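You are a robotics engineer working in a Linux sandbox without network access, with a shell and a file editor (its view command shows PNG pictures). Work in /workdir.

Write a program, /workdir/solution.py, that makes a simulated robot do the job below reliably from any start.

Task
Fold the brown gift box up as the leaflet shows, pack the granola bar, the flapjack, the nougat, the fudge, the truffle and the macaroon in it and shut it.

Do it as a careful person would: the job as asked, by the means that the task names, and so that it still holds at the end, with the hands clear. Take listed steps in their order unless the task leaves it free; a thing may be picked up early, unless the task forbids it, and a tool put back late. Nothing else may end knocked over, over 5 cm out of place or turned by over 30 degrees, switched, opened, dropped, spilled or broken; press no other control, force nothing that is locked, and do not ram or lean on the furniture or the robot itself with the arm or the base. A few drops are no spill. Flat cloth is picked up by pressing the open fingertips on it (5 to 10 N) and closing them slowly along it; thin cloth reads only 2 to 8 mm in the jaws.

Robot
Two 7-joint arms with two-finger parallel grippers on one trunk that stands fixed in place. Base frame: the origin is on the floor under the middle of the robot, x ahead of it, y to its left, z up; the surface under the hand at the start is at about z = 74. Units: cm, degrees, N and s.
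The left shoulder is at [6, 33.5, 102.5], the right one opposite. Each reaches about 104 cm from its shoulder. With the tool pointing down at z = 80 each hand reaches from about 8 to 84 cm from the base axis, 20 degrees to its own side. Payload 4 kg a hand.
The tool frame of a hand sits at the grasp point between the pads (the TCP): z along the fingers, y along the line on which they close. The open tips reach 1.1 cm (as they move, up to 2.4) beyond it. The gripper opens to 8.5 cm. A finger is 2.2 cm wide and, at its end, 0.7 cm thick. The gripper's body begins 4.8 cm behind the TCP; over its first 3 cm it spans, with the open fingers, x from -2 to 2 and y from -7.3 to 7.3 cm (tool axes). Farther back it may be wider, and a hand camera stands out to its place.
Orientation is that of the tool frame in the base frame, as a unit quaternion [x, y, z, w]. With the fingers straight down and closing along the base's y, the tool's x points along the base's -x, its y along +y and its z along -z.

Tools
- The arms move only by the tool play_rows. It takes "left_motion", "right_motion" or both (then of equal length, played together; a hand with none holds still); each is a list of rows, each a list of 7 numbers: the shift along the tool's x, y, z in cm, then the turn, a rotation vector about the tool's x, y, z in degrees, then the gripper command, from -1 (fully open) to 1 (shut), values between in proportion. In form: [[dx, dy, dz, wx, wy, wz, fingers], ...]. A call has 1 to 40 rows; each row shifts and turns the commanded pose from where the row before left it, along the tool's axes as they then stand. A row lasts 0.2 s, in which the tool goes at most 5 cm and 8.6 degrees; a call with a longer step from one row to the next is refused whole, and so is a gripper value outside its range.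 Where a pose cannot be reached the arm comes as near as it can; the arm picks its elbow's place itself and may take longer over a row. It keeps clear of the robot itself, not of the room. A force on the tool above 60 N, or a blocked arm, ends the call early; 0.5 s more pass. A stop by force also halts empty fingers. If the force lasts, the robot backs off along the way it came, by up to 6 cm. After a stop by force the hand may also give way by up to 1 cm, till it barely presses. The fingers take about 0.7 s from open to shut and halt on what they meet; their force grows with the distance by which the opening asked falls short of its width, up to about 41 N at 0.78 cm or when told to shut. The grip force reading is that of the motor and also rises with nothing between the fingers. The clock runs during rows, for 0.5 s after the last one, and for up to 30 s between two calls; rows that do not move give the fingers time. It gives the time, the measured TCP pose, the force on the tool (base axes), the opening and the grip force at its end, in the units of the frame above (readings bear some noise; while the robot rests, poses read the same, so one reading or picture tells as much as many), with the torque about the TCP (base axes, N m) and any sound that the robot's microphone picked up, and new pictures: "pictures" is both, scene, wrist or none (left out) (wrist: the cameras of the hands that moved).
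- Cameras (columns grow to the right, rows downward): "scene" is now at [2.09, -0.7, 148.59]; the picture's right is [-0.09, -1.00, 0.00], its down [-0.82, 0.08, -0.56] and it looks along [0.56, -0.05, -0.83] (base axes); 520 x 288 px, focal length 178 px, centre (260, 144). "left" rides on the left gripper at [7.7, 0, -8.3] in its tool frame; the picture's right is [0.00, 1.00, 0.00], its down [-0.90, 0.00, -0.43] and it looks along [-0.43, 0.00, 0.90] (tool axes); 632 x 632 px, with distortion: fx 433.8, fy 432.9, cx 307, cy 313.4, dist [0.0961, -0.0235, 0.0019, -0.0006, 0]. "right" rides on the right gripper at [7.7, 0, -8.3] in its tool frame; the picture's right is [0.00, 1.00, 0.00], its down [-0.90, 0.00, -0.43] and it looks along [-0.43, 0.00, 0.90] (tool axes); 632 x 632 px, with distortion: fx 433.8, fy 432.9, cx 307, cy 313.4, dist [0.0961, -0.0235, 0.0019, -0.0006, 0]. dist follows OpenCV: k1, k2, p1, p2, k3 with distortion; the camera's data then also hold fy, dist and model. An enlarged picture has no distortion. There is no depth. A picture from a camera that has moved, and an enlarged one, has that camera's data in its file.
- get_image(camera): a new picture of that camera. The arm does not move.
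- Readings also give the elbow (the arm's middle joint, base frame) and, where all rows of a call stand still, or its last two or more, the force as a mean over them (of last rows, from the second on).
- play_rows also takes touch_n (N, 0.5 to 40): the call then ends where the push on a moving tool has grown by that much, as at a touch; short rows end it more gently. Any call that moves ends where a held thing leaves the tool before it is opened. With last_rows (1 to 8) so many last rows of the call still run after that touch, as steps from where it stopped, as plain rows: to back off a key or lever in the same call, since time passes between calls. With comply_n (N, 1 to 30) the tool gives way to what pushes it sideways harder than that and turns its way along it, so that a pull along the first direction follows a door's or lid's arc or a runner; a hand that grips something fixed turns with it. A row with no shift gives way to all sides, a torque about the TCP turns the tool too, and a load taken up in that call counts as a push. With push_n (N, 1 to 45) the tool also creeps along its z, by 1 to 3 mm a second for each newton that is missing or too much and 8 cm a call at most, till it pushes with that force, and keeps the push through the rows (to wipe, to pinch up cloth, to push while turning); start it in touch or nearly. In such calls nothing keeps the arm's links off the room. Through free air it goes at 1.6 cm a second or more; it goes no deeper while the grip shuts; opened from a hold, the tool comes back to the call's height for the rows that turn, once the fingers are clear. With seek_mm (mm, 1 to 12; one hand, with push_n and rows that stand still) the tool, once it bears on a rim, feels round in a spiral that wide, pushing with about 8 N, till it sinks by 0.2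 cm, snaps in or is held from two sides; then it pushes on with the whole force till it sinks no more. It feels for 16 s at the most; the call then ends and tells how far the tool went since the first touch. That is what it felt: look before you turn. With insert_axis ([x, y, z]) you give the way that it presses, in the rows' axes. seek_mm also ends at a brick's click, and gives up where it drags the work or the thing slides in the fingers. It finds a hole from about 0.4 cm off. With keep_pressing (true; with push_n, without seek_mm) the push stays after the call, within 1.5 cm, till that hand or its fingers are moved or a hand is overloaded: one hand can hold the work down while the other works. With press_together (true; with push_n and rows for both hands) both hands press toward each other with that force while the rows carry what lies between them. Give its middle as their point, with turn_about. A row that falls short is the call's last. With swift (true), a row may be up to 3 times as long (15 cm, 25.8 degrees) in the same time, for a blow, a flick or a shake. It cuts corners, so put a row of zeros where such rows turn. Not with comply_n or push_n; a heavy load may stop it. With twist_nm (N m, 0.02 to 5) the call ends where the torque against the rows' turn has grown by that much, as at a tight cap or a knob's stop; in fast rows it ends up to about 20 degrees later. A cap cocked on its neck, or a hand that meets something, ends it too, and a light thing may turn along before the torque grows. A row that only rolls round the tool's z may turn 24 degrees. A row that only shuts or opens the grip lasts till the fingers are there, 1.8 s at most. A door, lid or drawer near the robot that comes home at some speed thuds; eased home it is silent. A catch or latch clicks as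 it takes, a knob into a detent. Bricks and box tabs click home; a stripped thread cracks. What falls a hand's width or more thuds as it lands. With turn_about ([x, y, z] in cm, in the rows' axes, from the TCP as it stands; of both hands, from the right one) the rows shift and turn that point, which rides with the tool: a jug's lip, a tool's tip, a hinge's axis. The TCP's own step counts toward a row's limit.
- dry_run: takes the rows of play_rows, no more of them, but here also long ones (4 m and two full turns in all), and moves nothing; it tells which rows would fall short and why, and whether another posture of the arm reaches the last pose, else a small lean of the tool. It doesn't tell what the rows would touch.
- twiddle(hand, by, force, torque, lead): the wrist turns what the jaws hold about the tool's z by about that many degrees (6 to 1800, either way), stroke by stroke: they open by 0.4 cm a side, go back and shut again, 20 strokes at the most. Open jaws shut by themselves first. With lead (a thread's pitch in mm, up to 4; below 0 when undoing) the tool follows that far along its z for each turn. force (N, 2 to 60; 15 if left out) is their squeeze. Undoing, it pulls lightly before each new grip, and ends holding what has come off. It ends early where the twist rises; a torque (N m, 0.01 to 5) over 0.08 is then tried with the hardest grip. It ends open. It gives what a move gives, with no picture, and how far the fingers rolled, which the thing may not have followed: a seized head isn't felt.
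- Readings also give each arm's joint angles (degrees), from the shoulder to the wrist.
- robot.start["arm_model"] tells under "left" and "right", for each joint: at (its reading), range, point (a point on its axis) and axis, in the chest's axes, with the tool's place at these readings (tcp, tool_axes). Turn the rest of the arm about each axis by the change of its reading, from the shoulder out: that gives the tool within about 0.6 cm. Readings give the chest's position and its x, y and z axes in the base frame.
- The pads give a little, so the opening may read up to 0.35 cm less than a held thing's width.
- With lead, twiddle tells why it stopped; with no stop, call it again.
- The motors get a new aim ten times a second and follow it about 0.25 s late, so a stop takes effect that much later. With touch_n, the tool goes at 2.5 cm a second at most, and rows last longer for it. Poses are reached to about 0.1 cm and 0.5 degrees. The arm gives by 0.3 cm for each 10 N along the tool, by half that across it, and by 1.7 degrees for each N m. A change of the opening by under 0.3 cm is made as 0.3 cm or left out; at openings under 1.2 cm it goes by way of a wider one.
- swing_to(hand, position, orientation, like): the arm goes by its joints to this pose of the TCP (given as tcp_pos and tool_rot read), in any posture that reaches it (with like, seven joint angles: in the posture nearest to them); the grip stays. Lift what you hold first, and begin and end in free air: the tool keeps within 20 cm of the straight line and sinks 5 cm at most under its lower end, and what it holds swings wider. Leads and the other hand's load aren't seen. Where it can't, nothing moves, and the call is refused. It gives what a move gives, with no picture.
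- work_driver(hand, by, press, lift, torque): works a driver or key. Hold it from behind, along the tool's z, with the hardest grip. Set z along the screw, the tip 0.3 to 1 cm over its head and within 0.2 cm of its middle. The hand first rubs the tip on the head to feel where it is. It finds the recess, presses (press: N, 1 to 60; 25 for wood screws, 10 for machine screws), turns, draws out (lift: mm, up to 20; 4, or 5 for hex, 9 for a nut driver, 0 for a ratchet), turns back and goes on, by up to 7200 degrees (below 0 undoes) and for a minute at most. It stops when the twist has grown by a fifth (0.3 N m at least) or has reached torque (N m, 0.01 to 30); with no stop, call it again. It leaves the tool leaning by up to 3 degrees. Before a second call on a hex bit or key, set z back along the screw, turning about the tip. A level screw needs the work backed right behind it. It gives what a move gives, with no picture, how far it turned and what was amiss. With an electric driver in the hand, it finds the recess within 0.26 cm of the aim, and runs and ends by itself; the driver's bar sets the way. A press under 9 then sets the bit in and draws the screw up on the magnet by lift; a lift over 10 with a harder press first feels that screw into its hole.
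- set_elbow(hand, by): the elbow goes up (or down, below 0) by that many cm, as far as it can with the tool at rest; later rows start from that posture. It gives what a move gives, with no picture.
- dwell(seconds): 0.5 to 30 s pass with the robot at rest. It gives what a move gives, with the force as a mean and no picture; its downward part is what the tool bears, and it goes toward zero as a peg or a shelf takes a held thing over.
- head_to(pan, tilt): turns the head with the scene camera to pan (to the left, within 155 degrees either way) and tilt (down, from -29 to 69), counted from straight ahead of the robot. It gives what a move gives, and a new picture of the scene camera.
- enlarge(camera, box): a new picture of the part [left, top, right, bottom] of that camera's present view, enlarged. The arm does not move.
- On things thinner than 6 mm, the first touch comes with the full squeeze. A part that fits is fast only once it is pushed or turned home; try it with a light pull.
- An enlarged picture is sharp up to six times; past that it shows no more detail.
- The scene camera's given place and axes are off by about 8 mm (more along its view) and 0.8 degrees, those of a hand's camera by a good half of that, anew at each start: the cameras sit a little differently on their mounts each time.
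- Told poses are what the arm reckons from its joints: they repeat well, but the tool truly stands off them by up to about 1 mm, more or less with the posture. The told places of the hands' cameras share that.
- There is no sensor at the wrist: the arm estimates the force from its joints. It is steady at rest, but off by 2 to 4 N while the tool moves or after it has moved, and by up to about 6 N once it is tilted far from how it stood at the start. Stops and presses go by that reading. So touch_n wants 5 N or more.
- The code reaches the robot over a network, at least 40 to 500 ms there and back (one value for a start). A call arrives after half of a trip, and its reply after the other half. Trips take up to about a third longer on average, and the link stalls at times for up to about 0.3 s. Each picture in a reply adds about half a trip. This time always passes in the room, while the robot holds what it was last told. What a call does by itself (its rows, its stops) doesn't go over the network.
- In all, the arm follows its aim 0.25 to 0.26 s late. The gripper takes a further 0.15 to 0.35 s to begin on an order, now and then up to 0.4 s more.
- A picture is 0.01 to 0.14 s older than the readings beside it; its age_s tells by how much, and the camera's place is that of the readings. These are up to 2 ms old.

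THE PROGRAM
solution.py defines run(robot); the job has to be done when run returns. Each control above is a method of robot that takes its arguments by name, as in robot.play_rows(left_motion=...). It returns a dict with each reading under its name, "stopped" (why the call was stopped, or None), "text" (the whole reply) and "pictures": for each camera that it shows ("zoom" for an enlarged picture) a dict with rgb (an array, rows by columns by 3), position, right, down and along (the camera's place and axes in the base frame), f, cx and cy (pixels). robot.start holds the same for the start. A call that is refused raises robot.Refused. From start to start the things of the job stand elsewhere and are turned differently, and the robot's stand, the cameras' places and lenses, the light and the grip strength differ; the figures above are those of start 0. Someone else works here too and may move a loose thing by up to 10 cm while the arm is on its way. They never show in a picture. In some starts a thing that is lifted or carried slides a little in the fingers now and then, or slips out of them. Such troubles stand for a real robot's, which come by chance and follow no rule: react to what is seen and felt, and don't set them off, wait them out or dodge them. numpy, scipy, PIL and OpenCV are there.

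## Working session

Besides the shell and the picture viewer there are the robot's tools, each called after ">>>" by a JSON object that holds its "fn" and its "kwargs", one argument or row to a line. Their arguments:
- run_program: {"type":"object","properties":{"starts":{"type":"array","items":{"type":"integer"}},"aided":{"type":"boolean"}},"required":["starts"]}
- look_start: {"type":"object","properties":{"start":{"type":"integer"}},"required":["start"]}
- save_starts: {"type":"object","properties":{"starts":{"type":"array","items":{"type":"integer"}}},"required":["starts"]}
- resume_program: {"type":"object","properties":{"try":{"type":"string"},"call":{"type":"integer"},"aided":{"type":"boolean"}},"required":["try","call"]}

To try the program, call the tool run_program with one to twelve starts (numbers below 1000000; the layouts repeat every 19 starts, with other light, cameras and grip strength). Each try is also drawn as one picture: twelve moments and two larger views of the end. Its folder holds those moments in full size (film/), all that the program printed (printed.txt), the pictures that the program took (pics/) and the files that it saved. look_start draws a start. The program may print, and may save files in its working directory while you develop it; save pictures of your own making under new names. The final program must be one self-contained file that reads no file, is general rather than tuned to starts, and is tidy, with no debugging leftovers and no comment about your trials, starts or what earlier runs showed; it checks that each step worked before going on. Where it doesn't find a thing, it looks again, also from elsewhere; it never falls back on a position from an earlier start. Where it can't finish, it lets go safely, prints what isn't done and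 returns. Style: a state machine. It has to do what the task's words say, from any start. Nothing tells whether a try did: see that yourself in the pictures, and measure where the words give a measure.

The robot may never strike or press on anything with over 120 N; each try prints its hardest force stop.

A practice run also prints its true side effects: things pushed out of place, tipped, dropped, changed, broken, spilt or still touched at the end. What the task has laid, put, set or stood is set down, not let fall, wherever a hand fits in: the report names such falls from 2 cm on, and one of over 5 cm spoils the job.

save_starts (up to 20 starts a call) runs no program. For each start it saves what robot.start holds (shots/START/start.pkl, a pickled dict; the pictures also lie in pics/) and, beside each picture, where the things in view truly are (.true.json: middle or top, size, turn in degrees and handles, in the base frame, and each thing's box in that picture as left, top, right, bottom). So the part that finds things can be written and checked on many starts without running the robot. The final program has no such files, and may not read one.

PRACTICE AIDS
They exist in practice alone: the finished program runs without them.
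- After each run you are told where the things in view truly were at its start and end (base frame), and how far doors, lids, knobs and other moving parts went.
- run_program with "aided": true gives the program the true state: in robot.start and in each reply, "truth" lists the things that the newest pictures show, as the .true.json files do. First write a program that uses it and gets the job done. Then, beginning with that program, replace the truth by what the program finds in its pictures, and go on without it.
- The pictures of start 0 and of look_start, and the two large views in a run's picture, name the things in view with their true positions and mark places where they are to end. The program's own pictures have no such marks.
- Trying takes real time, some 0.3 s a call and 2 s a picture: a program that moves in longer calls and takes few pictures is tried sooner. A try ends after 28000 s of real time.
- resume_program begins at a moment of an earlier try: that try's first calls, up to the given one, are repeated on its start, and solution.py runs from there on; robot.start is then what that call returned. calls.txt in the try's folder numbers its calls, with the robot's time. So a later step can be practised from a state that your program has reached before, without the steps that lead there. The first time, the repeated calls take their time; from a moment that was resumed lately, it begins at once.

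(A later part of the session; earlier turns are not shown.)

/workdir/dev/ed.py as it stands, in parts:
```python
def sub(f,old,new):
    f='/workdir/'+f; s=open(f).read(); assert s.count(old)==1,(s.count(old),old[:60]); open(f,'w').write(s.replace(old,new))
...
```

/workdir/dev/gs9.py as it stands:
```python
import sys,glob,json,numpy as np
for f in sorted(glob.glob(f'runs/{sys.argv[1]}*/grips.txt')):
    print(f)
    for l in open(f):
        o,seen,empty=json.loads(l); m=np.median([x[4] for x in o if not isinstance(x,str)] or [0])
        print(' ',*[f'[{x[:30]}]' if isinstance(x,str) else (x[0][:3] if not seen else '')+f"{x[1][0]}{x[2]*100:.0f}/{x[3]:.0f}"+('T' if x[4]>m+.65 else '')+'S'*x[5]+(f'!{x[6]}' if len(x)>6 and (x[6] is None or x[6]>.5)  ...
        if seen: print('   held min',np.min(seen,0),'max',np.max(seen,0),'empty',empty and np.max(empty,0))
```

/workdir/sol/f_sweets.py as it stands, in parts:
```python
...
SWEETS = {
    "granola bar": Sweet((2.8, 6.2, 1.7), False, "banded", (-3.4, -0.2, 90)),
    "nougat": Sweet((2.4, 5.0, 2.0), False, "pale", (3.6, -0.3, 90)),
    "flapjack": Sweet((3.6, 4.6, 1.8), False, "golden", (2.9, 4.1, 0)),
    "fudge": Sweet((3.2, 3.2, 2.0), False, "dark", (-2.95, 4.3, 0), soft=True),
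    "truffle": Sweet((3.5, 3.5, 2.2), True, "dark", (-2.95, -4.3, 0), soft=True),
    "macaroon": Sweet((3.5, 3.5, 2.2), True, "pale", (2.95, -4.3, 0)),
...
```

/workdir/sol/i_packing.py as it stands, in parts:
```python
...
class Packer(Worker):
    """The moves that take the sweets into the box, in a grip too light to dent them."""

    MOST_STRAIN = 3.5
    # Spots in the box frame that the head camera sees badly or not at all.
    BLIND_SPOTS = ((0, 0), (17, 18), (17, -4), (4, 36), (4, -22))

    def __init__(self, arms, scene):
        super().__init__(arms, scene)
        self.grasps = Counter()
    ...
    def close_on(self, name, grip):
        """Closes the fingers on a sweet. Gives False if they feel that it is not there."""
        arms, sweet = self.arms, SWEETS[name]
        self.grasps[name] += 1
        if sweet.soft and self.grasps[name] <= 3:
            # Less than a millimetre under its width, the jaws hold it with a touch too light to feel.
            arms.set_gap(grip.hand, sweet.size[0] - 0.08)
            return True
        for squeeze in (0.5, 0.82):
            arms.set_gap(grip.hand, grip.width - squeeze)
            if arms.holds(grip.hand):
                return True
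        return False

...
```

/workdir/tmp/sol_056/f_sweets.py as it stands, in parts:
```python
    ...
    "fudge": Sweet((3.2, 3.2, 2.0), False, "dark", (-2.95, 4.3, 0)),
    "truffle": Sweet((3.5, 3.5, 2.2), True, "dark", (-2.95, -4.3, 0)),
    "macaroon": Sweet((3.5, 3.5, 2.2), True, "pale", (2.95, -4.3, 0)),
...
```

>>> {"fn": "run_program", "kwargs": {
  "starts": [113,117,74,81,83,86],
  "aided": true
}}

```text
start 113: the program ran to its end; ended at 623 s after 484 calls; force stops 0; side effects: none; picture: runs/070_start113/film.png
truly, at the start (base frame, cm): brown gift box middle [46.6, -14.1, 74.1], turned -10.0 degrees; granola bar middle [68.0, 22.2, 74.8], turned 65.0 degrees; brown gift box inside top [46.6, -13.9, 74.3], turned -10.0 degrees; flapjack middle [70.9, 12.0, 74.9], turned 75.0 degrees; nougat middle [70.2, -4.1, 75.0], turned -85.0 degrees; fudge middle [66.7, -18.7, 75.0], turned -163.0 degrees; truffle middle [76.1, -25.3, 75.1], turned -136.0 degrees; macaroon middle [65.6, -10.9, 75.1], turned 126.0 degrees; brown gift box front wall middle [44.7, -24.5, 74.1], turned to -0.0 degrees (shut 90.0, open 0.0); brown gift box wall top middle [44.2, -27.2, 74.1], turned to -0.0 degrees (shut 90.0, open 0.0); brown gift box inner wall middle [43.8, -29.9, 74.1], turned to 0.0 degrees (shut 90.0, open 0.0); brown gift box lid flap middle [52.0, 15.6, 74.1], turned to 0.0 degrees (shut 90.0, open 0.0); brown gift box right front ear middle [55.6, -26.6, 74.1], turned to -0.0 degrees (shut 90.0, open 0.0); brown gift box lid middle [50.3, 6.2, 74.1], turned to 0.0 degrees (shut 90.0, open 0.0); brown gift box left front ear middle [33.8, -22.7, 74.1], turned to -0.0 degrees (shut 90.0, open 0.0); brown gift box right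 side middle [57.5, -16.1, 74.1], turned to 0.0 degrees (shut 90.0, open 0.0)
truly, at the end (base frame, cm): brown gift box middle [45.8, -13.5, 74.1], turned -12.0 degrees; granola bar middle [68.0, 22.2, 74.8], turned 65.0 degrees; brown gift box inside top [45.8, -13.3, 74.3], turned -12.0 degrees; flapjack middle [70.9, 12.0, 74.9], turned 75.0 degrees; nougat middle [70.2, -4.1, 75.0], turned -85.0 degrees; fudge middle [43.8, -8.9, 75.3], turned -102.0 degrees; truffle middle [41.9, -17.3, 75.4], turned 4.0 degrees; macaroon middle [65.6, -10.9, 75.1], turned 126.0 degrees; brown gift box inner wall middle [42.4, -29.2, 74.2], turned to -0.0 degrees (shut 90.0, open 0.0); brown gift box wall top middle [43.0, -26.5, 74.2], turned to -0.0 degrees (shut 90.0, open 0.0); brown gift box front wall middle [43.6, -23.9, 74.2], turned to 0.0 degrees (shut 90.0, open 0.0); brown gift box right front ear middle [54.3, -26.3, 74.2], turned to 0.0 degrees (shut 90.0, open 0.0); brown gift box left front ear middle [32.7, -21.7, 74.2], turned to 0.0 degrees (shut 90.0, open 0.0); brown gift box right side middle [56.6, -15.8, 74.2], turned to 0.0 degrees (shut 90.0, open 0.0); brown gift box left side middle [34.9, -11.2, 74.1], turned to 0.0 degrees (shut 90.0, open 0.0); brown gift box lid flap middle [52.0, 16.1, 74.1], turned to 0.0 degrees (shut 90.0, open 0.0)
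truly, parts that move: brown gift box front wall turns from 90 (shut) to 0 (open) degrees: -0 at the start, -0 to -0 on the way, 0 at the end; brown gift box wall top turns from 90 (shut) to 0 (open) degrees: -0 at the start, -0 to -0 on the way, -0 at the end; brown gift box inner wall turns from 90 (shut) to 0 (open) degrees: 0 at the start, 0 to 0 on the way, -0 at the end; brown gift box lid flap turns from 90 (shut) to 0 (open) degrees: 0 at the start, 0 to 0 on the way, 0 at the end; brown gift box right front ear turns from 90 (shut) to 0 (open) degrees: -0 at the start, -0 to -0 on the way, 0 at the end; brown gift box lid turns from 90 (shut) to 0 (open) degrees: 0 at the start, 0 to 0 on the way, -0 at the end; brown gift box left front ear turns from 90 (shut) to 0 (open) degrees: -0 at the start, -0 to -0 on the way, 0 at the end; brown gift box right side turns from 90 (shut) to 0 (open) degrees: 0 at the start, 0 to 0 on the way, 0 at the end

start 117: the program ran to its end; ended at 703 s after 503 calls; force stops 0; side effects: none; picture: runs/070_start117/film.png
truly, at the start (base frame, cm): brown gift box middle [40.7, 1.6, 74.1], turned 12.0 degrees; granola bar middle [67.7, 3.7, 74.8], turned -18.0 degrees; brown gift box inside top [40.6, 1.7, 74.3], turned 12.0 degrees; flapjack middle [60.5, -1.9, 74.9], turned 47.0 degrees; nougat middle [55.9, 21.2, 75.0], turned 107.0 degrees; fudge middle [59.7, 11.0, 75.0], turned -165.0 degrees; truffle middle [61.1, -9.6, 75.1], turned -59.0 degrees; macaroon middle [64.2, -16.8, 75.1], turned 28.0 degrees; brown gift box right lid wing middle [46.0, 24.2, 74.1], turned to 0.0 degrees (shut 90.0, open 0.0); brown gift box right back ear middle [49.2, 14.2, 74.1], turned to 0.0 degrees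 (shut 90.0, open 0.0); brown gift box lid middle [36.2, 21.7, 74.1], turned to 0.0 degrees (shut 90.0, open 0.0); brown gift box back wall middle [38.4, 11.9, 74.1], turned to -0.0 degrees (shut 90.0, open 0.0); brown gift box lid flap middle [34.2, 31.1, 74.1], turned to 0.0 degrees (shut 90.0, open 0.0); brown gift box right side middle [51.5, 3.9, 74.1], turned to 0.0 degrees (shut 90.0, open 0.0); brown gift box inner wall middle [44.1, -14.1, 74.1], turned to 0.0 degrees (shut 90.0, open 0.0); brown gift box wall top middle [43.5, -11.5, 74.1], turned to -0.0 degrees (shut 90.0, open 0.0)
truly, at the end (base frame, cm): brown gift box middle [40.7, 1.6, 74.1], turned 12.0 degrees; granola bar middle [67.7, 3.7, 74.8], turned -18.0 degrees; brown gift box inside top [40.6, 1.7, 74.3], turned 12.0 degrees; flapjack middle [60.5, -1.9, 74.9], turned 47.0 degrees; nougat middle [55.9, 21.2, 75.0], turned 107.0 degrees; fudge middle [36.9, 5.2, 75.3], turned 103.0 degrees; truffle middle [38.6, -2.9, 75.4], turned -43.0 degrees; macaroon middle [64.2, -16.8, 75.1], turned 28.0 degrees; brown gift box lid flap middle [34.2, 31.1, 74.1], turned to 0.0 degrees (shut 90.0, open 0.0); brown gift box right lid wing middle [46.0, 24.2, 74.2], turned to 0.0 degrees (shut 90.0, open 0.0); brown gift box inner wall middle [44.1, -14.1, 74.2], turned to -0.0 degrees (shut 90.0, open 0.0); brown gift box lid middle [36.2, 21.7, 74.1], turned to -0.0 degrees (shut 90.0, open 0.0); brown gift box wall top middle [43.6, -11.4, 74.2], turned to -0.0 degrees (shut 90.0, open 0.0); brown gift box front wall middle [43.0, -8.8, 74.2], turned to 0.0 degrees (shut 90.0, open 0.0); brown gift box left front ear middle [32.2, -11.3, 74.2], turned to 0.0 degrees (shut 90.0, open 0.0); brown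 gift box right back ear middle [49.2, 14.2, 74.2], turned to 0.0 degrees (shut 90.0, open 0.0)
truly, parts that move: brown gift box right lid wing turns from 90 (shut) to 0 (open) degrees: 0 at the start, 0 to 0 on the way, 0 at the end; brown gift box right back ear turns from 90 (shut) to 0 (open) degrees: 0 at the start, 0 to 0 on the way, 0 at the end; brown gift box lid turns from 90 (shut) to 0 (open) degrees: 0 at the start, 0 to 0 on the way, -0 at the end; brown gift box back wall turns from 90 (shut) to 0 (open) degrees: -0 at the start, -0 to -0 on the way, 0 at the end; brown gift box lid flap turns from 90 (shut) to 0 (open) degrees: 0 at the start, 0 to 0 on the way, 0 at the end; brown gift box right side turns from 90 (shut) to 0 (open) degrees: 0 at the start, 0 to 0 on the way, 0 at the end; brown gift box inner wall turns from 90 (shut) to 0 (open) degrees: 0 at the start, 0 to 0 on the way, -0 at the end; brown gift box wall top turns from 90 (shut) to 0 (open) degrees: -0 at the start, -0 to -0 on the way, -0 at the end

start 74: the program ran to its end; ended at 676 s after 469 calls; force stops 0; side effects: none; picture: runs/070_start74/film.png
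truly, at the start (base frame, cm): brown gift box middle [60.1, 1.0, 74.1], turned -17.0 degrees; granola bar middle [80.0, -17.1, 74.8], turned -2.0 degrees; brown gift box inside top [60.1, 1.1, 74.3], turned -17.0 degrees; flapjack middle [79.6, -1.5, 74.9], turned 173.0 degrees; nougat middle [71.1, -25.1, 75.0], turned -90.0 degrees; fudge middle [78.9, -10.0, 75.0], turned -110.0 degrees; truffle middle [60.3, -26.7, 75.1], turned 48.0 degrees; macaroon middle [69.4, -31.8, 75.1], turned 90.0 degrees; brown gift box inner wall middle [55.5, -14.4, 74.1], turned to 0.0 degrees (shut 90.0, open 0.0); brown gift box wall top middle [56.3, -11.8, 74.1], turned to -0.0 degrees (shut 90.0, open 0.0); brown gift box left side middle [49.4, 4.1, 74.1], turned to 0.0 degrees (shut 90.0, open 0.0); brown gift box left back ear middle [52.5, 14.2, 74.1], turned to 0.0 degrees (shut 90.0, open 0.0); brown gift box front wall middle [57.0, -9.2, 74.1], turned to -0.0 degrees (shut 90.0, open 0.0); brown gift box left front ear middle [46.4, -6.2, 74.1], turned to -0.0 degrees (shut 90.0, open 0.0); brown gift box right front ear middle [67.6, -12.5, 74.1], turned to -0.0 degrees (shut 90.0, open 0.0); brown gift box back wall middle [63.1, 11.1, 74.1], turned to -0.0 degrees (shut 90.0, open 0.0)
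truly, at the end (base frame, cm): brown gift box middle [59.3, 3.3, 74.1], turned -17.0 degrees; granola bar middle [80.0, -17.1, 74.8], turned -2.0 degrees; brown gift box inside top [59.3, 3.4, 74.3], turned -17.0 degrees; flapjack middle [79.6, -1.5, 74.9], turned 173.0 degrees; nougat middle [71.1, -25.1, 75.0], turned -90.0 degrees; fudge middle [57.8, 8.1, 75.3], turned -17.0 degrees; truffle middle [55.1, -0.1, 75.4], turned -45.0 degrees; macaroon middle [69.4, -31.8, 75.1], turned 90.0 degrees; brown gift box left lid wing middle [56.0, 26.2, 74.2], turned to 0.0 degrees (shut 90.0, open 0.0); brown gift box inner wall middle [54.5, -12.0, 74.2], turned to 0.0 degrees (shut 90.0, open 0.0); brown gift box left back ear middle [51.9, 16.6, 74.2], turned to 0.0 degrees (shut 90.0, open 0.0); brown gift box wall top middle [55.3, -9.5, 74.2], turned to 0.0 degrees (shut 90.0, open 0.0); brown gift box lid flap middle [68.3, 32.1, 74.1], turned to 0.0 degrees (shut 90.0, open 0.0); brown gift box lid middle [65.5, 22.9, 74.1], turned to -0.0 degrees (shut 90.0, open 0.0); brown gift box front wall middle [56.1, -6.8, 74.2], turned to 0.0 degrees (shut 90.0, open 0.0); brown gift box left front ear middle [45.5, -3.7, 74.2], turned to 0.0 degrees (shut 90.0, open 0.0)
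truly, parts that move: brown gift box inner wall turns from 90 (shut) to 0 (open) degrees: 0 at the start, 0 to 0 on the way, 0 at the end; brown gift box wall top turns from 90 (shut) to 0 (open) degrees: -0 at the start, -0 to -0 on the way, 0 at the end; brown gift box left side turns from 90 (shut) to 0 (open) degrees: 0 at the start, 0 to 0 on the way, 0 at the end; brown gift box left back ear turns from 90 (shut) to 0 (open) degrees: 0 at the start, 0 to 0 on the way, 0 at the end; brown gift box front wall turns from 90 (shut) to 0 (open) degrees: -0 at the start, -0 to -0 on the way, 0 at the end; brown gift box left front ear turns from 90 (shut) to 0 (open) degrees: -0 at the start, -0 to -0 on the way, 0 at the end; brown gift box right front ear turns from 90 (shut) to 0 (open) degrees: -0 at the start, -0 to -0 on the way, 0 at the end; brown gift box back wall turns from 90 (shut) to 0 (open) degrees: -0 at the start, -0 to -0 on the way, 0 at the end

start 81: the program ran to its end; ended at 779 s after 455 calls; force stops 0; side effects: none; picture: runs/070_start81/film.png
truly, at the start (base frame, cm): brown gift box middle [39.6, -11.4, 74.1], turned -20.0 degrees; granola bar middle [63.2, 28.0, 74.8], turned -150.0 degrees; brown gift box inside top [39.7, -11.3, 74.3], turned -20.0 degrees; flapjack middle [60.2, 13.6, 74.9], turned 131.0 degrees; nougat middle [68.0, 19.4, 75.0], turned -164.0 degrees; fudge middle [67.0, 2.4, 75.0], turned 140.0 degrees; truffle middle [54.7, -22.8, 75.1], turned 6.0 degrees; macaroon middle [60.7, -11.3, 75.1], turned 177.0 degrees; brown gift box right front ear middle [46.4, -25.3, 74.1], turned to -0.0 degrees (shut 90.0, open 0.0); brown gift box right side middle [50.0, -15.1, 74.1], turned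 to 0.0 degrees (shut 90.0, open 0.0); brown gift box lid flap middle [49.7, 17.0, 74.1], turned to 0.0 degrees (shut 90.0, open 0.0); brown gift box front wall middle [36.1, -21.4, 74.1], turned to -0.0 degrees (shut 90.0, open 0.0); brown gift box wall top middle [35.2, -24.0, 74.1], turned to -0.0 degrees (shut 90.0, open 0.0); brown gift box right back ear middle [53.6, -5.2, 74.1], turned to 0.0 degrees (shut 90.0, open 0.0); brown gift box inner wall middle [34.3, -26.5, 74.1], turned to 0.0 degrees (shut 90.0, open 0.0); brown gift box lid middle [46.5, 8.0, 74.1], turned to 0.0 degrees (shut 90.0, open 0.0)
truly, at the end (base frame, cm): brown gift box middle [39.6, -11.4, 74.1], turned -20.0 degrees; granola bar middle [63.2, 28.0, 74.8], turned -150.0 degrees; brown gift box inside top [39.7, -11.3, 74.3], turned -20.0 degrees; flapjack middle [60.2, 13.6, 74.9], turned 131.0 degrees; nougat middle [68.0, 19.4, 75.0], turned -164.0 degrees; fudge middle [38.3, -6.2, 75.3], turned 160.0 degrees; truffle middle [35.4, -14.4, 75.4], turned 133.0 degrees; macaroon middle [60.7, -11.3, 75.1], turned 177.0 degrees; brown gift box right front ear middle [46.4, -25.3, 74.2], turned to 0.0 degrees (shut 90.0, open 0.0); brown gift box inner wall middle [34.3, -26.5, 74.1], turned to -0.0 degrees (shut 90.0, open 0.0); brown gift box wall top middle [35.2, -24.0, 74.1], turned to -0.0 degrees (shut 90.0, open 0.0); brown gift box front wall middle [36.1, -21.4, 74.1], turned to 0.0 degrees (shut 90.0, open 0.0); brown gift box right side middle [50.0, -15.1, 74.1], turned to -0.0 degrees (shut 90.0, open 0.0); brown gift box lid flap middle [49.7, 17.1, 74.1], turned to 0.0 degrees (shut 90.0, open 0.0); brown gift box left front ear middle [25.6, -17.8, 74.1], turned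 to 0.0 degrees (shut 90.0, open 0.0); brown gift box right back ear middle [53.5, -5.2, 74.2], turned to 0.0 degrees (shut 90.0, open 0.0)
truly, parts that move: brown gift box right front ear turns from 90 (shut) to 0 (open) degrees: -0 at the start, -0 to -0 on the way, 0 at the end; brown gift box right side turns from 90 (shut) to 0 (open) degrees: 0 at the start, 0 to 0 on the way, -0 at the end; brown gift box lid flap turns from 90 (shut) to 0 (open) degrees: 0 at the start, 0 to 0 on the way, 0 at the end; brown gift box front wall turns from 90 (shut) to 0 (open) degrees: -0 at the start, -0 to -0 on the way, 0 at the end; brown gift box wall top turns from 90 (shut) to 0 (open) degrees: -0 at the start, -0 to -0 on the way, -0 at the end; brown gift box right back ear turns from 90 (shut) to 0 (open) degrees: 0 at the start, 0 to 0 on the way, 0 at the end; brown gift box inner wall turns from 90 (shut) to 0 (open) degrees: 0 at the start, 0 to 0 on the way, -0 at the end; brown gift box lid turns from 90 (shut) to 0 (open) degrees: 0 at the start, 0 to 0 on the way, 0 at the end

start 83: the program ran to its end; ended at 622 s after 498 calls; force stops 0; side effects: none; picture: runs/070_start83/film.png
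truly, at the start (base frame, cm): brown gift box middle [43.5, -13.4, 74.1], turned 21.0 degrees; granola bar middle [61.6, 13.8, 74.8], turned 173.0 degrees; brown gift box inside top [43.4, -13.2, 74.3], turned 21.0 degrees; flapjack middle [70.0, 8.1, 74.9], turned -94.0 degrees; nougat middle [67.0, -21.6, 75.0], turned -147.0 degrees; fudge middle [72.2, -28.0, 75.0], turned 168.0 degrees; truffle middle [67.6, -40.1, 75.1], turned -121.0 degrees; macaroon middle [60.4, -5.7, 75.1], turned 63.0 degrees; brown gift box right lid wing middle [45.2, 9.8, 74.1], turned to 0.0 degrees (shut 90.0, open 0.0); brown gift box right back ear middle [49.9, 0.4, 74.1], turned to 0.0 degrees (shut 90.0, open 0.0); brown gift box lid middle [36.0, 5.8, 74.1], turned to -0.0 degrees (shut 90.0, open 0.0); brown gift box lid flap middle [32.5, 14.8, 74.1], turned to 0.0 degrees (shut 90.0, open 0.0); brown gift box inner wall middle [49.3, -28.3, 74.1], turned to 0.0 degrees (shut 90.0, open 0.0); brown gift box back wall middle [39.6, -3.5, 74.1], turned to -0.0 degrees (shut 90.0, open 0.0); brown gift box wall top middle [48.3, -25.8, 74.1], turned to -0.0 degrees (shut 90.0, open 0.0); brown gift box left front ear middle [37.1, -27.4, 74.1], turned to -0.0 degrees (shut 90.0, open 0.0)
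truly, at the end (base frame, cm): brown gift box middle [44.0, -13.4, 74.1], turned 22.0 degrees; granola bar middle [61.6, 13.8, 74.8], turned 173.0 degrees; brown gift box inside top [44.0, -13.2, 74.3], turned 22.0 degrees; flapjack middle [70.0, 8.1, 74.9], turned -94.0 degrees; nougat middle [67.0, -21.6, 75.0], turned -147.0 degrees; fudge middle [39.6, -10.4, 75.3], turned -68.0 degrees; truffle middle [42.6, -19.1, 75.4], turned -46.0 degrees; macaroon middle [60.4, -5.7, 75.1], turned 63.0 degrees; brown gift box inner wall middle [50.1, -28.2, 74.2], turned to -0.0 degrees (shut 90.0, open 0.0); brown gift box wall top middle [49.1, -25.7, 74.2], turned to -0.0 degrees (shut 90.0, open 0.0); brown gift box left front ear middle [37.8, -27.5, 74.2], turned to 0.0 degrees (shut 90.0, open 0.0); brown gift box front wall middle [48.0, -23.2, 74.2], turned to 0.0 degrees (shut 90.0, open 0.0); brown gift box left side middle [33.8, -17.5, 74.2], turned to 0.0 degrees (shut 90.0, open 0.0); brown gift box right front ear middle [58.3, -19.2, 74.2], turned to 0.0 degrees (shut 90.0, open 0.0); brown gift box right side middle [54.3, -9.2, 74.2], turned to 0.0 degrees (shut 90.0, open 0.0); brown gift box lid flap middle [32.7, 14.6, 74.1], turned to 0.0 degrees (shut 90.0, open 0.0)
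truly, parts that move: brown gift box right lid wing turns from 90 (shut) to 0 (open) degrees: 0 at the start, 0 to 0 on the way, 0 at the end; brown gift box right back ear turns from 90 (shut) to 0 (open) degrees: 0 at the start, 0 to 0 on the way, 0 at the end; brown gift box lid turns from 90 (shut) to 0 (open) degrees: -0 at the start, -0 to -0 on the way, -0 at the end; brown gift box lid flap turns from 90 (shut) to 0 (open) degrees: 0 at the start, 0 to 0 on the way, 0 at the end; brown gift box inner wall turns from 90 (shut) to 0 (open) degrees: 0 at the start, 0 to 0 on the way, -0 at the end; brown gift box back wall turns from 90 (shut) to 0 (open) degrees: -0 at the start, -0 to -0 on the way, 0 at the end; brown gift box wall top turns from 90 (shut) to 0 (open) degrees: -0 at the start, -0 to -0 on the way, -0 at the end; brown gift box left front ear turns from 90 (shut) to 0 (open) degrees: -0 at the start, -0 to -0 on the way, 0 at the end

start 86: the program ran to its end; ended at 721 s after 478 calls; force stops 0; side effects: none; picture: runs/070_start86/film.png
truly, at the start (base frame, cm): brown gift box middle [41.8, -7.4, 74.1], turned 1.0 degrees; granola bar middle [67.0, 10.8, 74.8], turned 177.0 degrees; brown gift box inside top [41.8, -7.3, 74.3], turned 1.0 degrees; flapjack middle [60.2, 11.6, 74.9], turned 103.0 degrees; nougat middle [54.3, -31.0, 75.0], turned -69.0 degrees; fudge middle [67.8, -18.8, 75.0], turned -131.0 degrees; truffle middle [60.0, -15.6, 75.1], turned -11.0 degrees; macaroon middle [65.5, -0.6, 75.1], turned -177.0 degrees; brown gift box right lid wing middle [51.3, 13.8, 74.1], turned to 0.0 degrees (shut 90.0, open 0.0); brown gift box right back ear middle [52.6, 3.4, 74.1], turned to 0.0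 degrees (shut 90.0, open 0.0); brown gift box lid middle [41.3, 13.2, 74.1], turned to 0.0 degrees (shut 90.0, open 0.0); brown gift box back wall middle [41.6, 3.1, 74.1], turned to -0.0 degrees (shut 90.0, open 0.0); brown gift box lid flap middle [41.0, 22.8, 74.1], turned to 0.0 degrees (shut 90.0, open 0.0); brown gift box inner wall middle [42.2, -23.4, 74.1], turned to 0.0 degrees (shut 90.0, open 0.0); brown gift box wall top middle [42.2, -20.7, 74.1], turned to -0.0 degrees (shut 90.0, open 0.0); brown gift box front wall middle [42.1, -18.0, 74.1], turned to -0.0 degrees (shut 90.0, open 0.0)
truly, at the end (base frame, cm): brown gift box middle [41.8, -7.4, 74.1], turned 2.0 degrees; granola bar middle [67.0, 10.8, 74.8], turned 177.0 degrees; brown gift box inside top [41.8, -7.2, 74.3], turned 2.0 degrees; flapjack middle [60.2, 11.6, 74.9], turned 103.0 degrees; nougat middle [54.3, -31.0, 75.0], turned -69.0 degrees; fudge middle [38.7, -3.0, 75.3], turned -88.0 degrees; truffle middle [38.7, -12.2, 75.4], turned -15.0 degrees; macaroon middle [65.5, -0.6, 75.1], turned -177.0 degrees; brown gift box inner wall middle [42.3, -23.4, 74.2], turned to -0.0 degrees (shut 90.0, open 0.0); brown gift box wall top middle [42.2, -20.7, 74.2], turned to -0.0 degrees (shut 90.0, open 0.0); brown gift box front wall middle [42.1, -17.9, 74.2], turned to 0.0 degrees (shut 90.0, open 0.0); brown gift box right front ear middle [53.2, -17.8, 74.2], turned to 0.0 degrees (shut 90.0, open 0.0); brown gift box lid flap middle [41.0, 22.9, 74.1], turned to 0.0 degrees (shut 90.0, open 0.0); brown gift box left front ear middle [31.1, -18.4, 74.2], turned to 0.0 degrees (shut 90.0, open 0.0); brown gift box right lid wing middle [51.3, 13.8, 74.2], turned to 0.0 degrees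 (shut 90.0, open 0.0); brown gift box lid middle [41.3, 13.3, 74.1], turned to -0.0 degrees (shut 90.0, open 0.0)
truly, parts that move: brown gift box right lid wing turns from 90 (shut) to 0 (open) degrees: 0 at the start, 0 to 0 on the way, 0 at the end; brown gift box right back ear turns from 90 (shut) to 0 (open) degrees: 0 at the start, 0 to 0 on the way, 0 at the end; brown gift box lid turns from 90 (shut) to 0 (open) degrees: 0 at the start, 0 to 0 on the way, -0 at the end; brown gift box back wall turns from 90 (shut) to 0 (open) degrees: -0 at the start, -0 to -0 on the way, 0 at the end; brown gift box lid flap turns from 90 (shut) to 0 (open) degrees: 0 at the start, 0 to 0 on the way, 0 at the end; brown gift box inner wall turns from 90 (shut) to 0 (open) degrees: 0 at the start, 0 to 0 on the way, -0 at the end; brown gift box wall top turns from 90 (shut) to 0 (open) degrees: -0 at the start, -0 to -0 on the way, -0 at the end; brown gift box front wall turns from 90 (shut) to 0 (open) degrees: -0 at the start, -0 to -0 on the way, 0 at the end
```

```bash
cd /workdir && cp tmp/solution_058.py solution.py; python dev/gs9.py 070; grep -h -E "Trace|Error|TEXT" runs/070*/log.txt | cut -c1-160 | head -12; grep -h "pick_up" runs/070*/log.txt | awk '{print $2,$3}' | sort | head -8
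```

```text
runs/070_start113/grips.txt
  r-3/0 [it slipped d0.1 t0 L-10] r3/0 [it slipped d0.0 t0 L-10] r-6/0 [it slipped d0.7 t0 L-10] r6/0 [it slipped d0.0 t0 L-10] r3/1 r3/1 r3/1 r3/1 r6/0 r3/1 r3/1 r3/0 [it slipped d0.1 t0 L0] r6/0 [it slipped d0.1 t0 L0] r3/0 r3/2 r3/0 [it slipped d3.6 t0 L0] r6/0 [it slipped d1.5 t0 L0] r3/0 [it slipped d1.6 t0 L0] r-3/0 [it slipped d0.1 t0 L0] r-3/1
   held min [ 0.   -0.   -1.96] max [ 1.    0.35 -0.21] empty [ 0.    0.17 -0.9 ]
  fudr7/0
runs/070_start117/grips.txt
  r6/1 r2/1 r-2/0 [it slipped d0.0 t0 L0] l-2/0 r-2/0 [it slipped d0.1 t0 L0] l2/0 r-2/0 [it slipped d0.0 t0 L0] l2/0 r2/0 [it slipped d0.1 t0 L0] l6/0 r-2/0 [it slipped d0.1 t0 L0] l2/0 r6/0 [it slipped d0.0 t0 L0] l2/0 r-2/0 [it slipped d0.0 t0 L0] l6/0 r6/0 [it slipped d0.1 t0 L0] l2/0 r-2/0 [it slipped d0.0 t0 L0] l2/0
   held min [ 0.   -0.02 -1.99] max [ 1.    0.32 -0.04] empty [ 0.    0.16 -0.5 ]
  fudl3/1
runs/070_start74/grips.txt
  r2/0 [the box ha d12.3 t0 L0] r2/1 r2/0 r2/0 [it slipped d3.3 t0 L0] r2/0 r5/1 r2/0 r-1/1 r2/0 r2/1 r2/1 r2/0 r2/2 r5/1 r5/0 [it slipped d0.1 t0 L0] r2/0 r2/0 [it slipped d0.1 t0 L0] r5/0 r-1/0 [it slipped d0.1 t0 L0] r-1/0
   held min [ 0.    0.   -1.85] max [ 1.    0.33 -0.39] empty [ 0.    0.17 -0.9 ]
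  fudr4/0
runs/070_start81/grips.txt
  r2/1 r2/1 r-2/1 r6/0 [it slipped d6.9 t0 L0] r6/0 r2/0 [it slipped d0.0 t0 L0] r2/0 [it slipped d2.8 t0 L0] r6/0 r-2/1 r6/0 [it slipped d6.9 t0 L0] r2/2 r2/2 r2/1 r-2/1 r2/1 r2/0 r-2/0 r2/0 [it slipped d1.4 t0 L0] r2/1 r2/2
   held min [ 0.    0.   -1.94] max [ 1.    0.34 -0.15] empty [ 0.    0.17 -0.82]
  fudr3/1
runs/070_start83/grips.txt
  r5/1 r2/0 [it slipped d0.0 t0 L0] l-1/0 r-1/0 [it slipped d2.1 t0 L0] r5/0 [it slipped d0.8 t0 L0] r2/0 [it slipped d0.1 t0 L0] r2/1 r5/1 r2/0 [it slipped d0.1 t0 L0] r5/0 r5/0 [it slipped d0.7 t0 L0] r5/1 r-1/0 [it slipped d0.1 t0 L0] r2/0 r-1/0 [it slipped d0.1 t0 L0] r2/0 r2/0 [it slipped d0.0 t0 L0] r-1/0 r5/0 [it slipped d0.0 t0 L0] r-1/0!0.6
   held min [ 0.   -0.   -1.96] max [ 1.    0.32 -0.05] empty [ 0.    0.16 -0.38]
  fudr1/1
runs/070_start86/grips.txt
  r2/0 r2/0 [it slipped d4.2 t0 L0] r6/0 r2/1 r2/0 [it slipped d1.1 t0 L0] r2/1 r6/1 r-2/0 [it slipped d0.1 t0 L0] r6/0 [it slipped d0.9 t0 L0] r2/1 r-2/0 [it slipped d0.1 t0 L0] r6/0 r2/0 [it slipped d0.1 t0 L0] r2/0 r-2/0 [it slipped d0.1 t0 L0] r2/0 r6/0 [it slipped d0.1 t0 L0] r2/0 r-2/0 [it slipped d0.1 t0 L0] r6/0!0.6
   held min [ 0.    0.   -2.01] max [ 1.    0.35 -0.06] empty [ 0.    0.18 -0.89]
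  fudr6/0
   TEXT 109 stopped in row 4 (left hand): the force on the tool changed by as much as was asked; the commanded pose now lies on the row's line, as far along as 
   TEXT 419 stopped in row 4 (right hand): the force on the tool changed by as much as was asked; the commanded pose now lies on the row's line, as far along as
```

```bash
cd /workdir && python - <<'E'
import sys; sys.path.insert(0,'dev')
from ed import *
sub('sol/f_sweets.py','"dark", (-2.95, -4.3, 0), soft=True),','"dark", (-2.95, -4.3, 0)),')
sub('sol/i_packing.py','sweet.size[0] - 0.08)','grip.width - 0.08)')
sub('sol/i_packing.py','''        arms, sweet = self.arms, SWEETS[name]
        self.grasps[name] += 1
        if sweet.soft and''','''        arms = self.arms
        self.grasps[name] += 1
        if SWEETS[name].soft and''')
sub('sol/i_packing.py','in a grip too light to dent them.','in a grip too light to crush them.')
E
dev/mk final; cp solution.py tmp/solution_071.py; rm -rf tmp/sol_071; cp -r sol tmp/sol_071; diff tmp/solution_058.py solution.py
```

```text
647c647
< Sweet = namedtuple("Sweet", "size cupped shade slot")
---
> Sweet = namedtuple("Sweet", "size cupped shade slot soft", defaults=[False])
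652c652
<     "fudge": Sweet((3.2, 3.2, 2.0), False, "dark", (-2.95, 4.3, 0)),
---
>     "fudge": Sweet((3.2, 3.2, 2.0), False, "dark", (-2.95, 4.3, 0), soft=True),
833a834,838
>     def shows_in_hand(self, name, hand):
>         view, pose = self.hand_view(hand), self.arms.measured(hand)
>         patch = view.project(tip_of(pose) - 0.65 * pose.rot[:, 2] + 0.8 * BALL)
>         return read_at(self.things_in(view) & shade_mask(view, SWEETS[name].shade), patch).mean() > 0.4
> 
852,853c857,858
<         red, warmth = (cv2.blur(image, (3, 3)) for image in (view.red, view.yellow + 0.3 * view.light))
<         card = box & view.card
---
>         red, yellow, light = (cv2.blur(image, (3, 3)) for image in (view.red, view.yellow, view.light))
>         card, warmth = box & view.card, yellow + 0.3 * light
855c860,862
<             box &= (red < 0.28) & (red > np.median(red[card]) - 0.035) & (warmth < np.median(warmth[card]) + 0.1)
---
>             # Chocolate is redder than card; with a sheen on it, less so, but then it is also less yellow.
>             box &= red < np.clip(0.2 + yellow, 0.19, 0.28)
>             box &= (red > np.median(red[card]) - 0.035) & (warmth < np.median(warmth[card]) + 0.1)
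1234c1241
<     """The moves that take the sweets into the box, in a grip too light to dent them."""
---
>     """The moves that take the sweets into the box, in a grip too light to crush them."""
1239a1247,1250
>     def __init__(self, arms, scene):
>         super().__init__(arms, scene)
>         self.grasps = Counter()
> 
1351c1362
<             if not arms.holds(hand):
---
>             if not self.holds(name, hand):
1354c1365
<             if arms.holds(hand):
---
>             if self.holds(name, hand):
1376,1379c1387,1388
<             for squeeze in (0.5, 0.82):
<                 arms.set_gap(hand, grip.width - squeeze)
<                 if arms.holds(hand):
<                     return
---
>             if self.close_on(name, grip):
>                 return
1381a1391,1408
> 
>     def close_on(self, name, grip):
>         """Closes the fingers on a sweet. Gives False if they feel that it is not there."""
>         arms = self.arms
>         self.grasps[name] += 1
>         if SWEETS[name].soft and self.grasps[name] <= 3:
>             # Less than a millimetre under its width, the jaws hold it with a touch too light to feel.
>             arms.set_gap(grip.hand, grip.width - 0.08)
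>             return True
>         for squeeze in (0.5, 0.82):
>             arms.set_gap(grip.hand, grip.width - squeeze)
>             if arms.holds(grip.hand):
>                 return True
>         return False
> 
>     def holds(self, name, hand):
>         """Whether the sweet is between the fingers, by feel or else by sight."""
>         return self.arms.holds(hand) or (SWEETS[name].soft and self.scene.shows_in_hand(name, hand))
```

>>> {"fn": "run_program", "kwargs": {
  "starts": [119,120,121,122,123,124,125,126,127,128,129,130]
}}

```text
start 119: the program ran to its end; ended at 779 s after 425 calls; force stops 0; side effects: none; picture: runs/071_start119/film.png
truly, at the start (base frame, cm): brown gift box middle [39.6, -11.4, 74.1], turned -20.0 degrees; granola bar middle [63.2, 28.0, 74.8], turned -150.0 degrees; brown gift box inside top [39.7, -11.3, 74.3], turned -20.0 degrees; flapjack middle [60.2, 13.6, 74.9], turned 131.0 degrees; nougat middle [68.1, 19.3, 75.0], turned -165.0 degrees; fudge middle [67.0, 2.4, 75.0], turned 140.0 degrees; truffle middle [54.7, -22.8, 75.1], turned 6.0 degrees; macaroon middle [60.7, -11.3, 75.1], turned 177.0 degrees; brown gift box right side middle [50.0, -15.2, 74.1], turned to 0.0 degrees (shut 90.0, open 0.0); brown gift box right front ear middle [46.4, -25.3, 74.1], turned to -0.0 degrees (shut 90.0, open 0.0); brown gift box lid flap middle [49.7, 17.0, 74.1], turned to 0.0 degrees (shut 90.0, open 0.0); brown gift box right back ear middle [53.5, -5.2, 74.1], turned to 0.0 degrees (shut 90.0, open 0.0); brown gift box front wall middle [36.1, -21.4, 74.1], turned to -0.0 degrees (shut 90.0, open 0.0); brown gift box wall top middle [35.2, -24.0, 74.1], turned to -0.0 degrees (shut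 90.0, open 0.0); brown gift box back wall middle [43.2, -1.5, 74.1], turned to -0.0 degrees (shut 90.0, open 0.0); brown gift box left lid wing middle [37.2, 11.6, 74.1], turned to 0.0 degrees (shut 90.0, open 0.0)
truly, at the end (base frame, cm): brown gift box middle [39.4, -6.9, 74.1], turned -1.0 degrees; granola bar middle [35.9, -6.9, 75.1], turned -91.0 degrees; brown gift box inside top [39.4, -6.7, 74.3], turned -1.0 degrees; flapjack middle [42.3, -2.7, 75.2], turned -1.0 degrees; nougat middle [43.0, -7.1, 75.3], turned -91.0 degrees; fudge middle [36.6, -2.1, 75.3], turned 90.0 degrees; brown gift box wall top middle [39.3, -14.7, 79.0], turned to 82.7 degrees (shut 90.0, open 0.0); brown gift box right front ear middle [45.0, -14.8, 76.6], turned to 89.6 degrees (shut 90.0, open 0.0); brown gift box front wall middle [39.2, -15.0, 76.6], turned to 89.4 degrees (shut 90.0, open 0.0); brown gift box inner wall middle [39.3, -14.3, 76.7], turned to 96.4 degrees (shut 90.0, open 0.0); brown gift box lid flap middle [39.3, -13.9, 76.8], turned to 86.3 degrees (shut 90.0, open 0.0); brown gift box lid middle [39.4, -6.1, 78.8], turned to 93.4 degrees (shut 90.0, open 0.0); brown gift box right lid wing middle [47.5, -6.5, 77.0], turned to 93.4 degrees (shut 90.0, open 0.0); brown gift box right side middle [48.0, -7.0, 76.6], turned to 89.5 degrees (shut 90.0, open 0.0); brown gift box left lid wing middle [31.3, -6.3, 77.0], turned to 93.9 degrees (shut 90.0, open 0.0); brown gift box left side middle [30.7, -6.7, 76.6], turned to 89.6 degrees (shut 90.0, open 0.0)
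truly, parts that move: brown gift box right side turns from 90 (shut) to 0 (open) degrees: 0 at the start, 0 to 146.9 on the way, 89.5 at the end; brown gift box right front ear turns from 90 (shut) to 0 (open) degrees: -0 at the start, -28.6 to 152 on the way, 89.6 at the end; brown gift box lid flap turns from 90 (shut) to 0 (open) degrees: 0 at the start, 0 to 116.6 on the way, 86.3 at the end; brown gift box right back ear turns from 90 (shut) to 0 (open) degrees: 0 at the start, -28.5 to 150.4 on the way, 89.4 at the end; brown gift box front wall turns from 90 (shut) to 0 (open) degrees: -0 at the start, -0 to 91.4 on the way, 89.4 at the end; brown gift box wall top turns from 90 (shut) to 0 (open) degrees: -0 at the start, -0 to 82.8 on the way, 82.7 at the end; brown gift box back wall turns from 90 (shut) to 0 (open) degrees: -0 at the start, -0 to 90.5 on the way, 87.4 at the end; brown gift box left lid wing turns from 90 (shut) to 0 (open) degrees: 0 at the start, 0 to 159.4 on the way, 93.9 at the end
The box is folded, packed and shut.

start 120: the program ran to its end; ended at 942 s after 416 calls; force stops 0; side effects: none; picture: runs/071_start120/film.png
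truly, at the start (base frame, cm): brown gift box middle [47.1, -6.0, 74.1], turned 164.0 degrees; granola bar middle [68.5, -3.0, 74.8], turned -62.0 degrees; brown gift box inside top [47.0, -6.1, 74.3], turned 164.0 degrees; flapjack middle [62.6, 14.0, 74.9], turned 39.0 degrees; nougat middle [62.9, -19.8, 75.0], turned 129.0 degrees; fudge middle [71.3, -19.9, 75.0], turned -169.0 degrees; truffle middle [69.4, -33.7, 75.1], turned -162.0 degrees; macaroon middle [65.1, -27.1, 75.1], turned -9.0 degrees; brown gift box inner wall middle [51.4, 9.5, 74.1], turned to 0.0 degrees (shut 90.0, open 0.0); brown gift box wall top middle [50.6, 6.9, 74.1], turned to -0.0 degrees (shut 90.0, open 0.0); brown gift box front wall middle [49.9, 4.2, 74.1], turned to -0.0 degrees (shut 90.0, open 0.0); brown gift box left lid wing middle [51.1, -28.8, 74.1], turned to 0.0 degrees (shut 90.0, open 0.0); brown gift box left front ear middle [60.6, 1.4, 74.1], turned to -0.0 degrees (shut 90.0, open 0.0); brown gift box right front ear middle [39.3, 7.4, 74.1], turned to -0.0 degrees (shut 90.0, open 0.0); brown gift box lid flap middle [38.9, -35.1, 74.1], turned to 0.0 degrees (shut 90.0, open 0.0); brown gift box lid middle [41.5, -25.8, 74.1], turned to 0.0 degrees (shut 90.0, open 0.0)
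truly, at the end (base frame, cm): brown gift box middle [44.8, 3.7, 74.1], turned 178.0 degrees; granola bar middle [41.2, 3.9, 75.1], turned -92.0 degrees; brown gift box inside top [44.8, 3.5, 74.3], turned 178.0 degrees; flapjack middle [47.6, -0.5, 75.2], turned -2.0 degrees; nougat middle [48.4, 4.0, 75.3], turned 88.0 degrees; fudge middle [41.6, -0.5, 75.3], turned -92.0 degrees; truffle middle [41.9, 7.8, 75.4], turned -70.0 degrees; macaroon middle [47.8, 7.8, 75.4], turned 78.0 degrees; brown gift box wall top middle [45.0, 11.5, 79.0], turned to 79.7 degrees (shut 90.0, open 0.0); brown gift box front wall middle [45.1, 11.9, 76.6], turned to 89.5 degrees (shut 90.0, open 0.0); brown gift box back wall middle [44.5, -4.5, 76.6], turned to 89.8 degrees (shut 90.0, open 0.0); brown gift box inner wall middle [45.0, 11.2, 76.7], turned to 99.3 degrees (shut 90.0, open 0.0); brown gift box lid flap middle [45.0, 10.8, 76.7], turned to 89.0 degrees (shut 90.0, open 0.0); brown gift box left back ear middle [50.5, -4.3, 76.6], turned to 89.6 degrees (shut 90.0, open 0.0); brown gift box right back ear middle [38.6, -4.0, 76.6], turned to 89.6 degrees (shut 90.0, open 0.0); brown gift box lid middle [44.8, 3.2, 78.8], turned to 91.2 degrees (shut 90.0, open 0.0)
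truly, parts that move: brown gift box inner wall turns from 90 (shut) to 0 (open) degrees: 0 at the start, 0 to 121.4 on the way, 99.3 at the end; brown gift box wall top turns from 90 (shut) to 0 (open) degrees: -0 at the start, -0 to 80.3 on the way, 79.7 at the end; brown gift box front wall turns from 90 (shut) to 0 (open) degrees: -0 at the start, -0 to 91.8 on the way, 89.5 at the end; brown gift box left lid wing turns from 90 (shut) to 0 (open) degrees: 0 at the start, 0 to 158.1 on the way, 93.4 at the end; brown gift box left front ear turns from 90 (shut) to 0 (open) degrees: -0 at the start, -27.9 to 150.1 on the way, 89.6 at the end; brown gift box right front ear turns from 90 (shut) to 0 (open) degrees: -0 at the start, -45.7 to 152.5 on the way, 89.6 at the end; brown gift box lid flap turns from 90 (shut) to 0 (open) degrees: 0 at the start, 0 to 117 on the way, 89 at the end; brown gift box lid turns from 90 (shut) to 0 (open) degrees: 0 at the start, -0.7 to 91.2 on the way, 91.2 at the end
truffle: it has been moved
The box is folded, packed and shut.

start 121: the program ran to its end; ended at 920 s after 430 calls; force stops 0; side effects: none; picture: runs/071_start121/film.png
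truly, at the start (base frame, cm): brown gift box middle [43.5, -13.4, 74.1], turned 21.0 degrees; granola bar middle [61.6, 13.8, 74.8], turned 173.0 degrees; brown gift box inside top [43.4, -13.2, 74.3], turned 21.0 degrees; flapjack middle [70.0, 8.1, 74.9], turned -94.0 degrees; nougat middle [67.0, -21.6, 75.0], turned -147.0 degrees; fudge middle [72.2, -28.0, 75.0], turned 168.0 degrees; truffle middle [67.6, -40.1, 75.1], turned -121.0 degrees; macaroon middle [60.4, -5.7, 75.1], turned 63.0 degrees; brown gift box inner wall middle [49.3, -28.3, 74.1], turned to 0.0 degrees (shut 90.0, open 0.0); brown gift box wall top middle [48.3, -25.8, 74.1], turned to -0.0 degrees (shut 90.0, open 0.0); brown gift box front wall middle [47.3, -23.2, 74.1], turned to -0.0 degrees (shut 90.0, open 0.0); brown gift box left front ear middle [37.1, -27.4, 74.1], turned to -0.0 degrees (shut 90.0, open 0.0); brown gift box right front ear middle [57.7, -19.4, 74.1], turned to -0.0 degrees (shut 90.0, open 0.0); brown gift box right back ear middle [49.9, 0.4, 74.1], turned to 0.0 degrees (shut 90.0, open 0.0); brown gift box left side middle [33.2, -17.4, 74.1], turned to 0.0 degrees (shut 90.0, open 0.0); brown gift box right lid wing middle [45.2, 9.8, 74.1], turned to 0.0 degrees (shut 90.0, open 0.0)
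truly, at the end (base frame, cm): brown gift box middle [42.6, -6.2, 74.1], turned 0.0 degrees; granola bar middle [39.1, -6.3, 75.1], turned -91.0 degrees; brown gift box inside top [42.6, -6.0, 74.3], turned 0.0 degrees; flapjack middle [45.5, -2.0, 75.2], turned 180.0 degrees; nougat middle [45.9, -6.4, 75.3], turned -90.0 degrees; brown gift box wall top middle [42.5, -14.0, 79.0], turned to 82.3 degrees (shut 90.0, open 0.0); brown gift box front wall middle [42.5, -14.4, 76.6], turned to 89.4 degrees (shut 90.0, open 0.0); brown gift box right front ear middle [48.3, -14.0, 76.6], turned to 89.6 degrees (shut 90.0, open 0.0); brown gift box inner wall middle [42.5, -13.6, 76.7], turned to 96.8 degrees (shut 90.0, open 0.0); brown gift box lid flap middle [42.5, -13.3, 76.8], turned to 88.9 degrees (shut 90.0, open 0.0); brown gift box lid middle [42.6, -5.6, 78.8], turned to 91.2 degrees (shut 90.0, open 0.0); brown gift box right side middle [51.3, -6.2, 76.6], turned to 89.2 degrees (shut 90.0, open 0.0); brown gift box left lid wing middle [34.5, -5.9, 77.0], turned to 93.6 degrees (shut 90.0, open 0.0); brown gift box left side middle [33.9, -6.1, 76.6], turned to 89.2 degrees (shut 90.0, open 0.0); brown gift box right back ear middle [48.6, 1.6, 76.6], turned to 89.5 degrees (shut 90.0, open 0.0); brown gift box back wall middle [42.6, 2.0, 76.6], turned to 89.5 degrees (shut 90.0, open 0.0)
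truly, parts that move: brown gift box inner wall turns from 90 (shut) to 0 (open) degrees: 0 at the start, 0 to 122.1 on the way, 96.8 at the end; brown gift box wall top turns from 90 (shut) to 0 (open) degrees: -0 at the start, -0 to 82.4 on the way, 82.3 at the end; brown gift box front wall turns from 90 (shut) to 0 (open) degrees: -0 at the start, -0 to 91.3 on the way, 89.4 at the end; brown gift box left front ear turns from 90 (shut) to 0 (open) degrees: -0 at the start, -56.8 to 152.9 on the way, 89.6 at the end; brown gift box right front ear turns from 90 (shut) to 0 (open) degrees: -0 at the start, -27.9 to 151.8 on the way, 89.6 at the end; brown gift box right back ear turns from 90 (shut) to 0 (open) degrees: 0 at the start, -27.9 to 149.2 on the way, 89.5 at the end; brown gift box left side turns from 90 (shut) to 0 (open) degrees: 0 at the start, 0 to 154.1 on the way, 89.2 at the end; brown gift box right lid wing turns from 90 (shut) to 0 (open) degrees: 0 at the start, 0 to 158.3 on the way, 93.5 at the end
The box is folded, packed and shut.

start 122: the program ran to its end; ended at 834 s after 433 calls; force stops 0; side effects: none; picture: runs/071_start122/film.png
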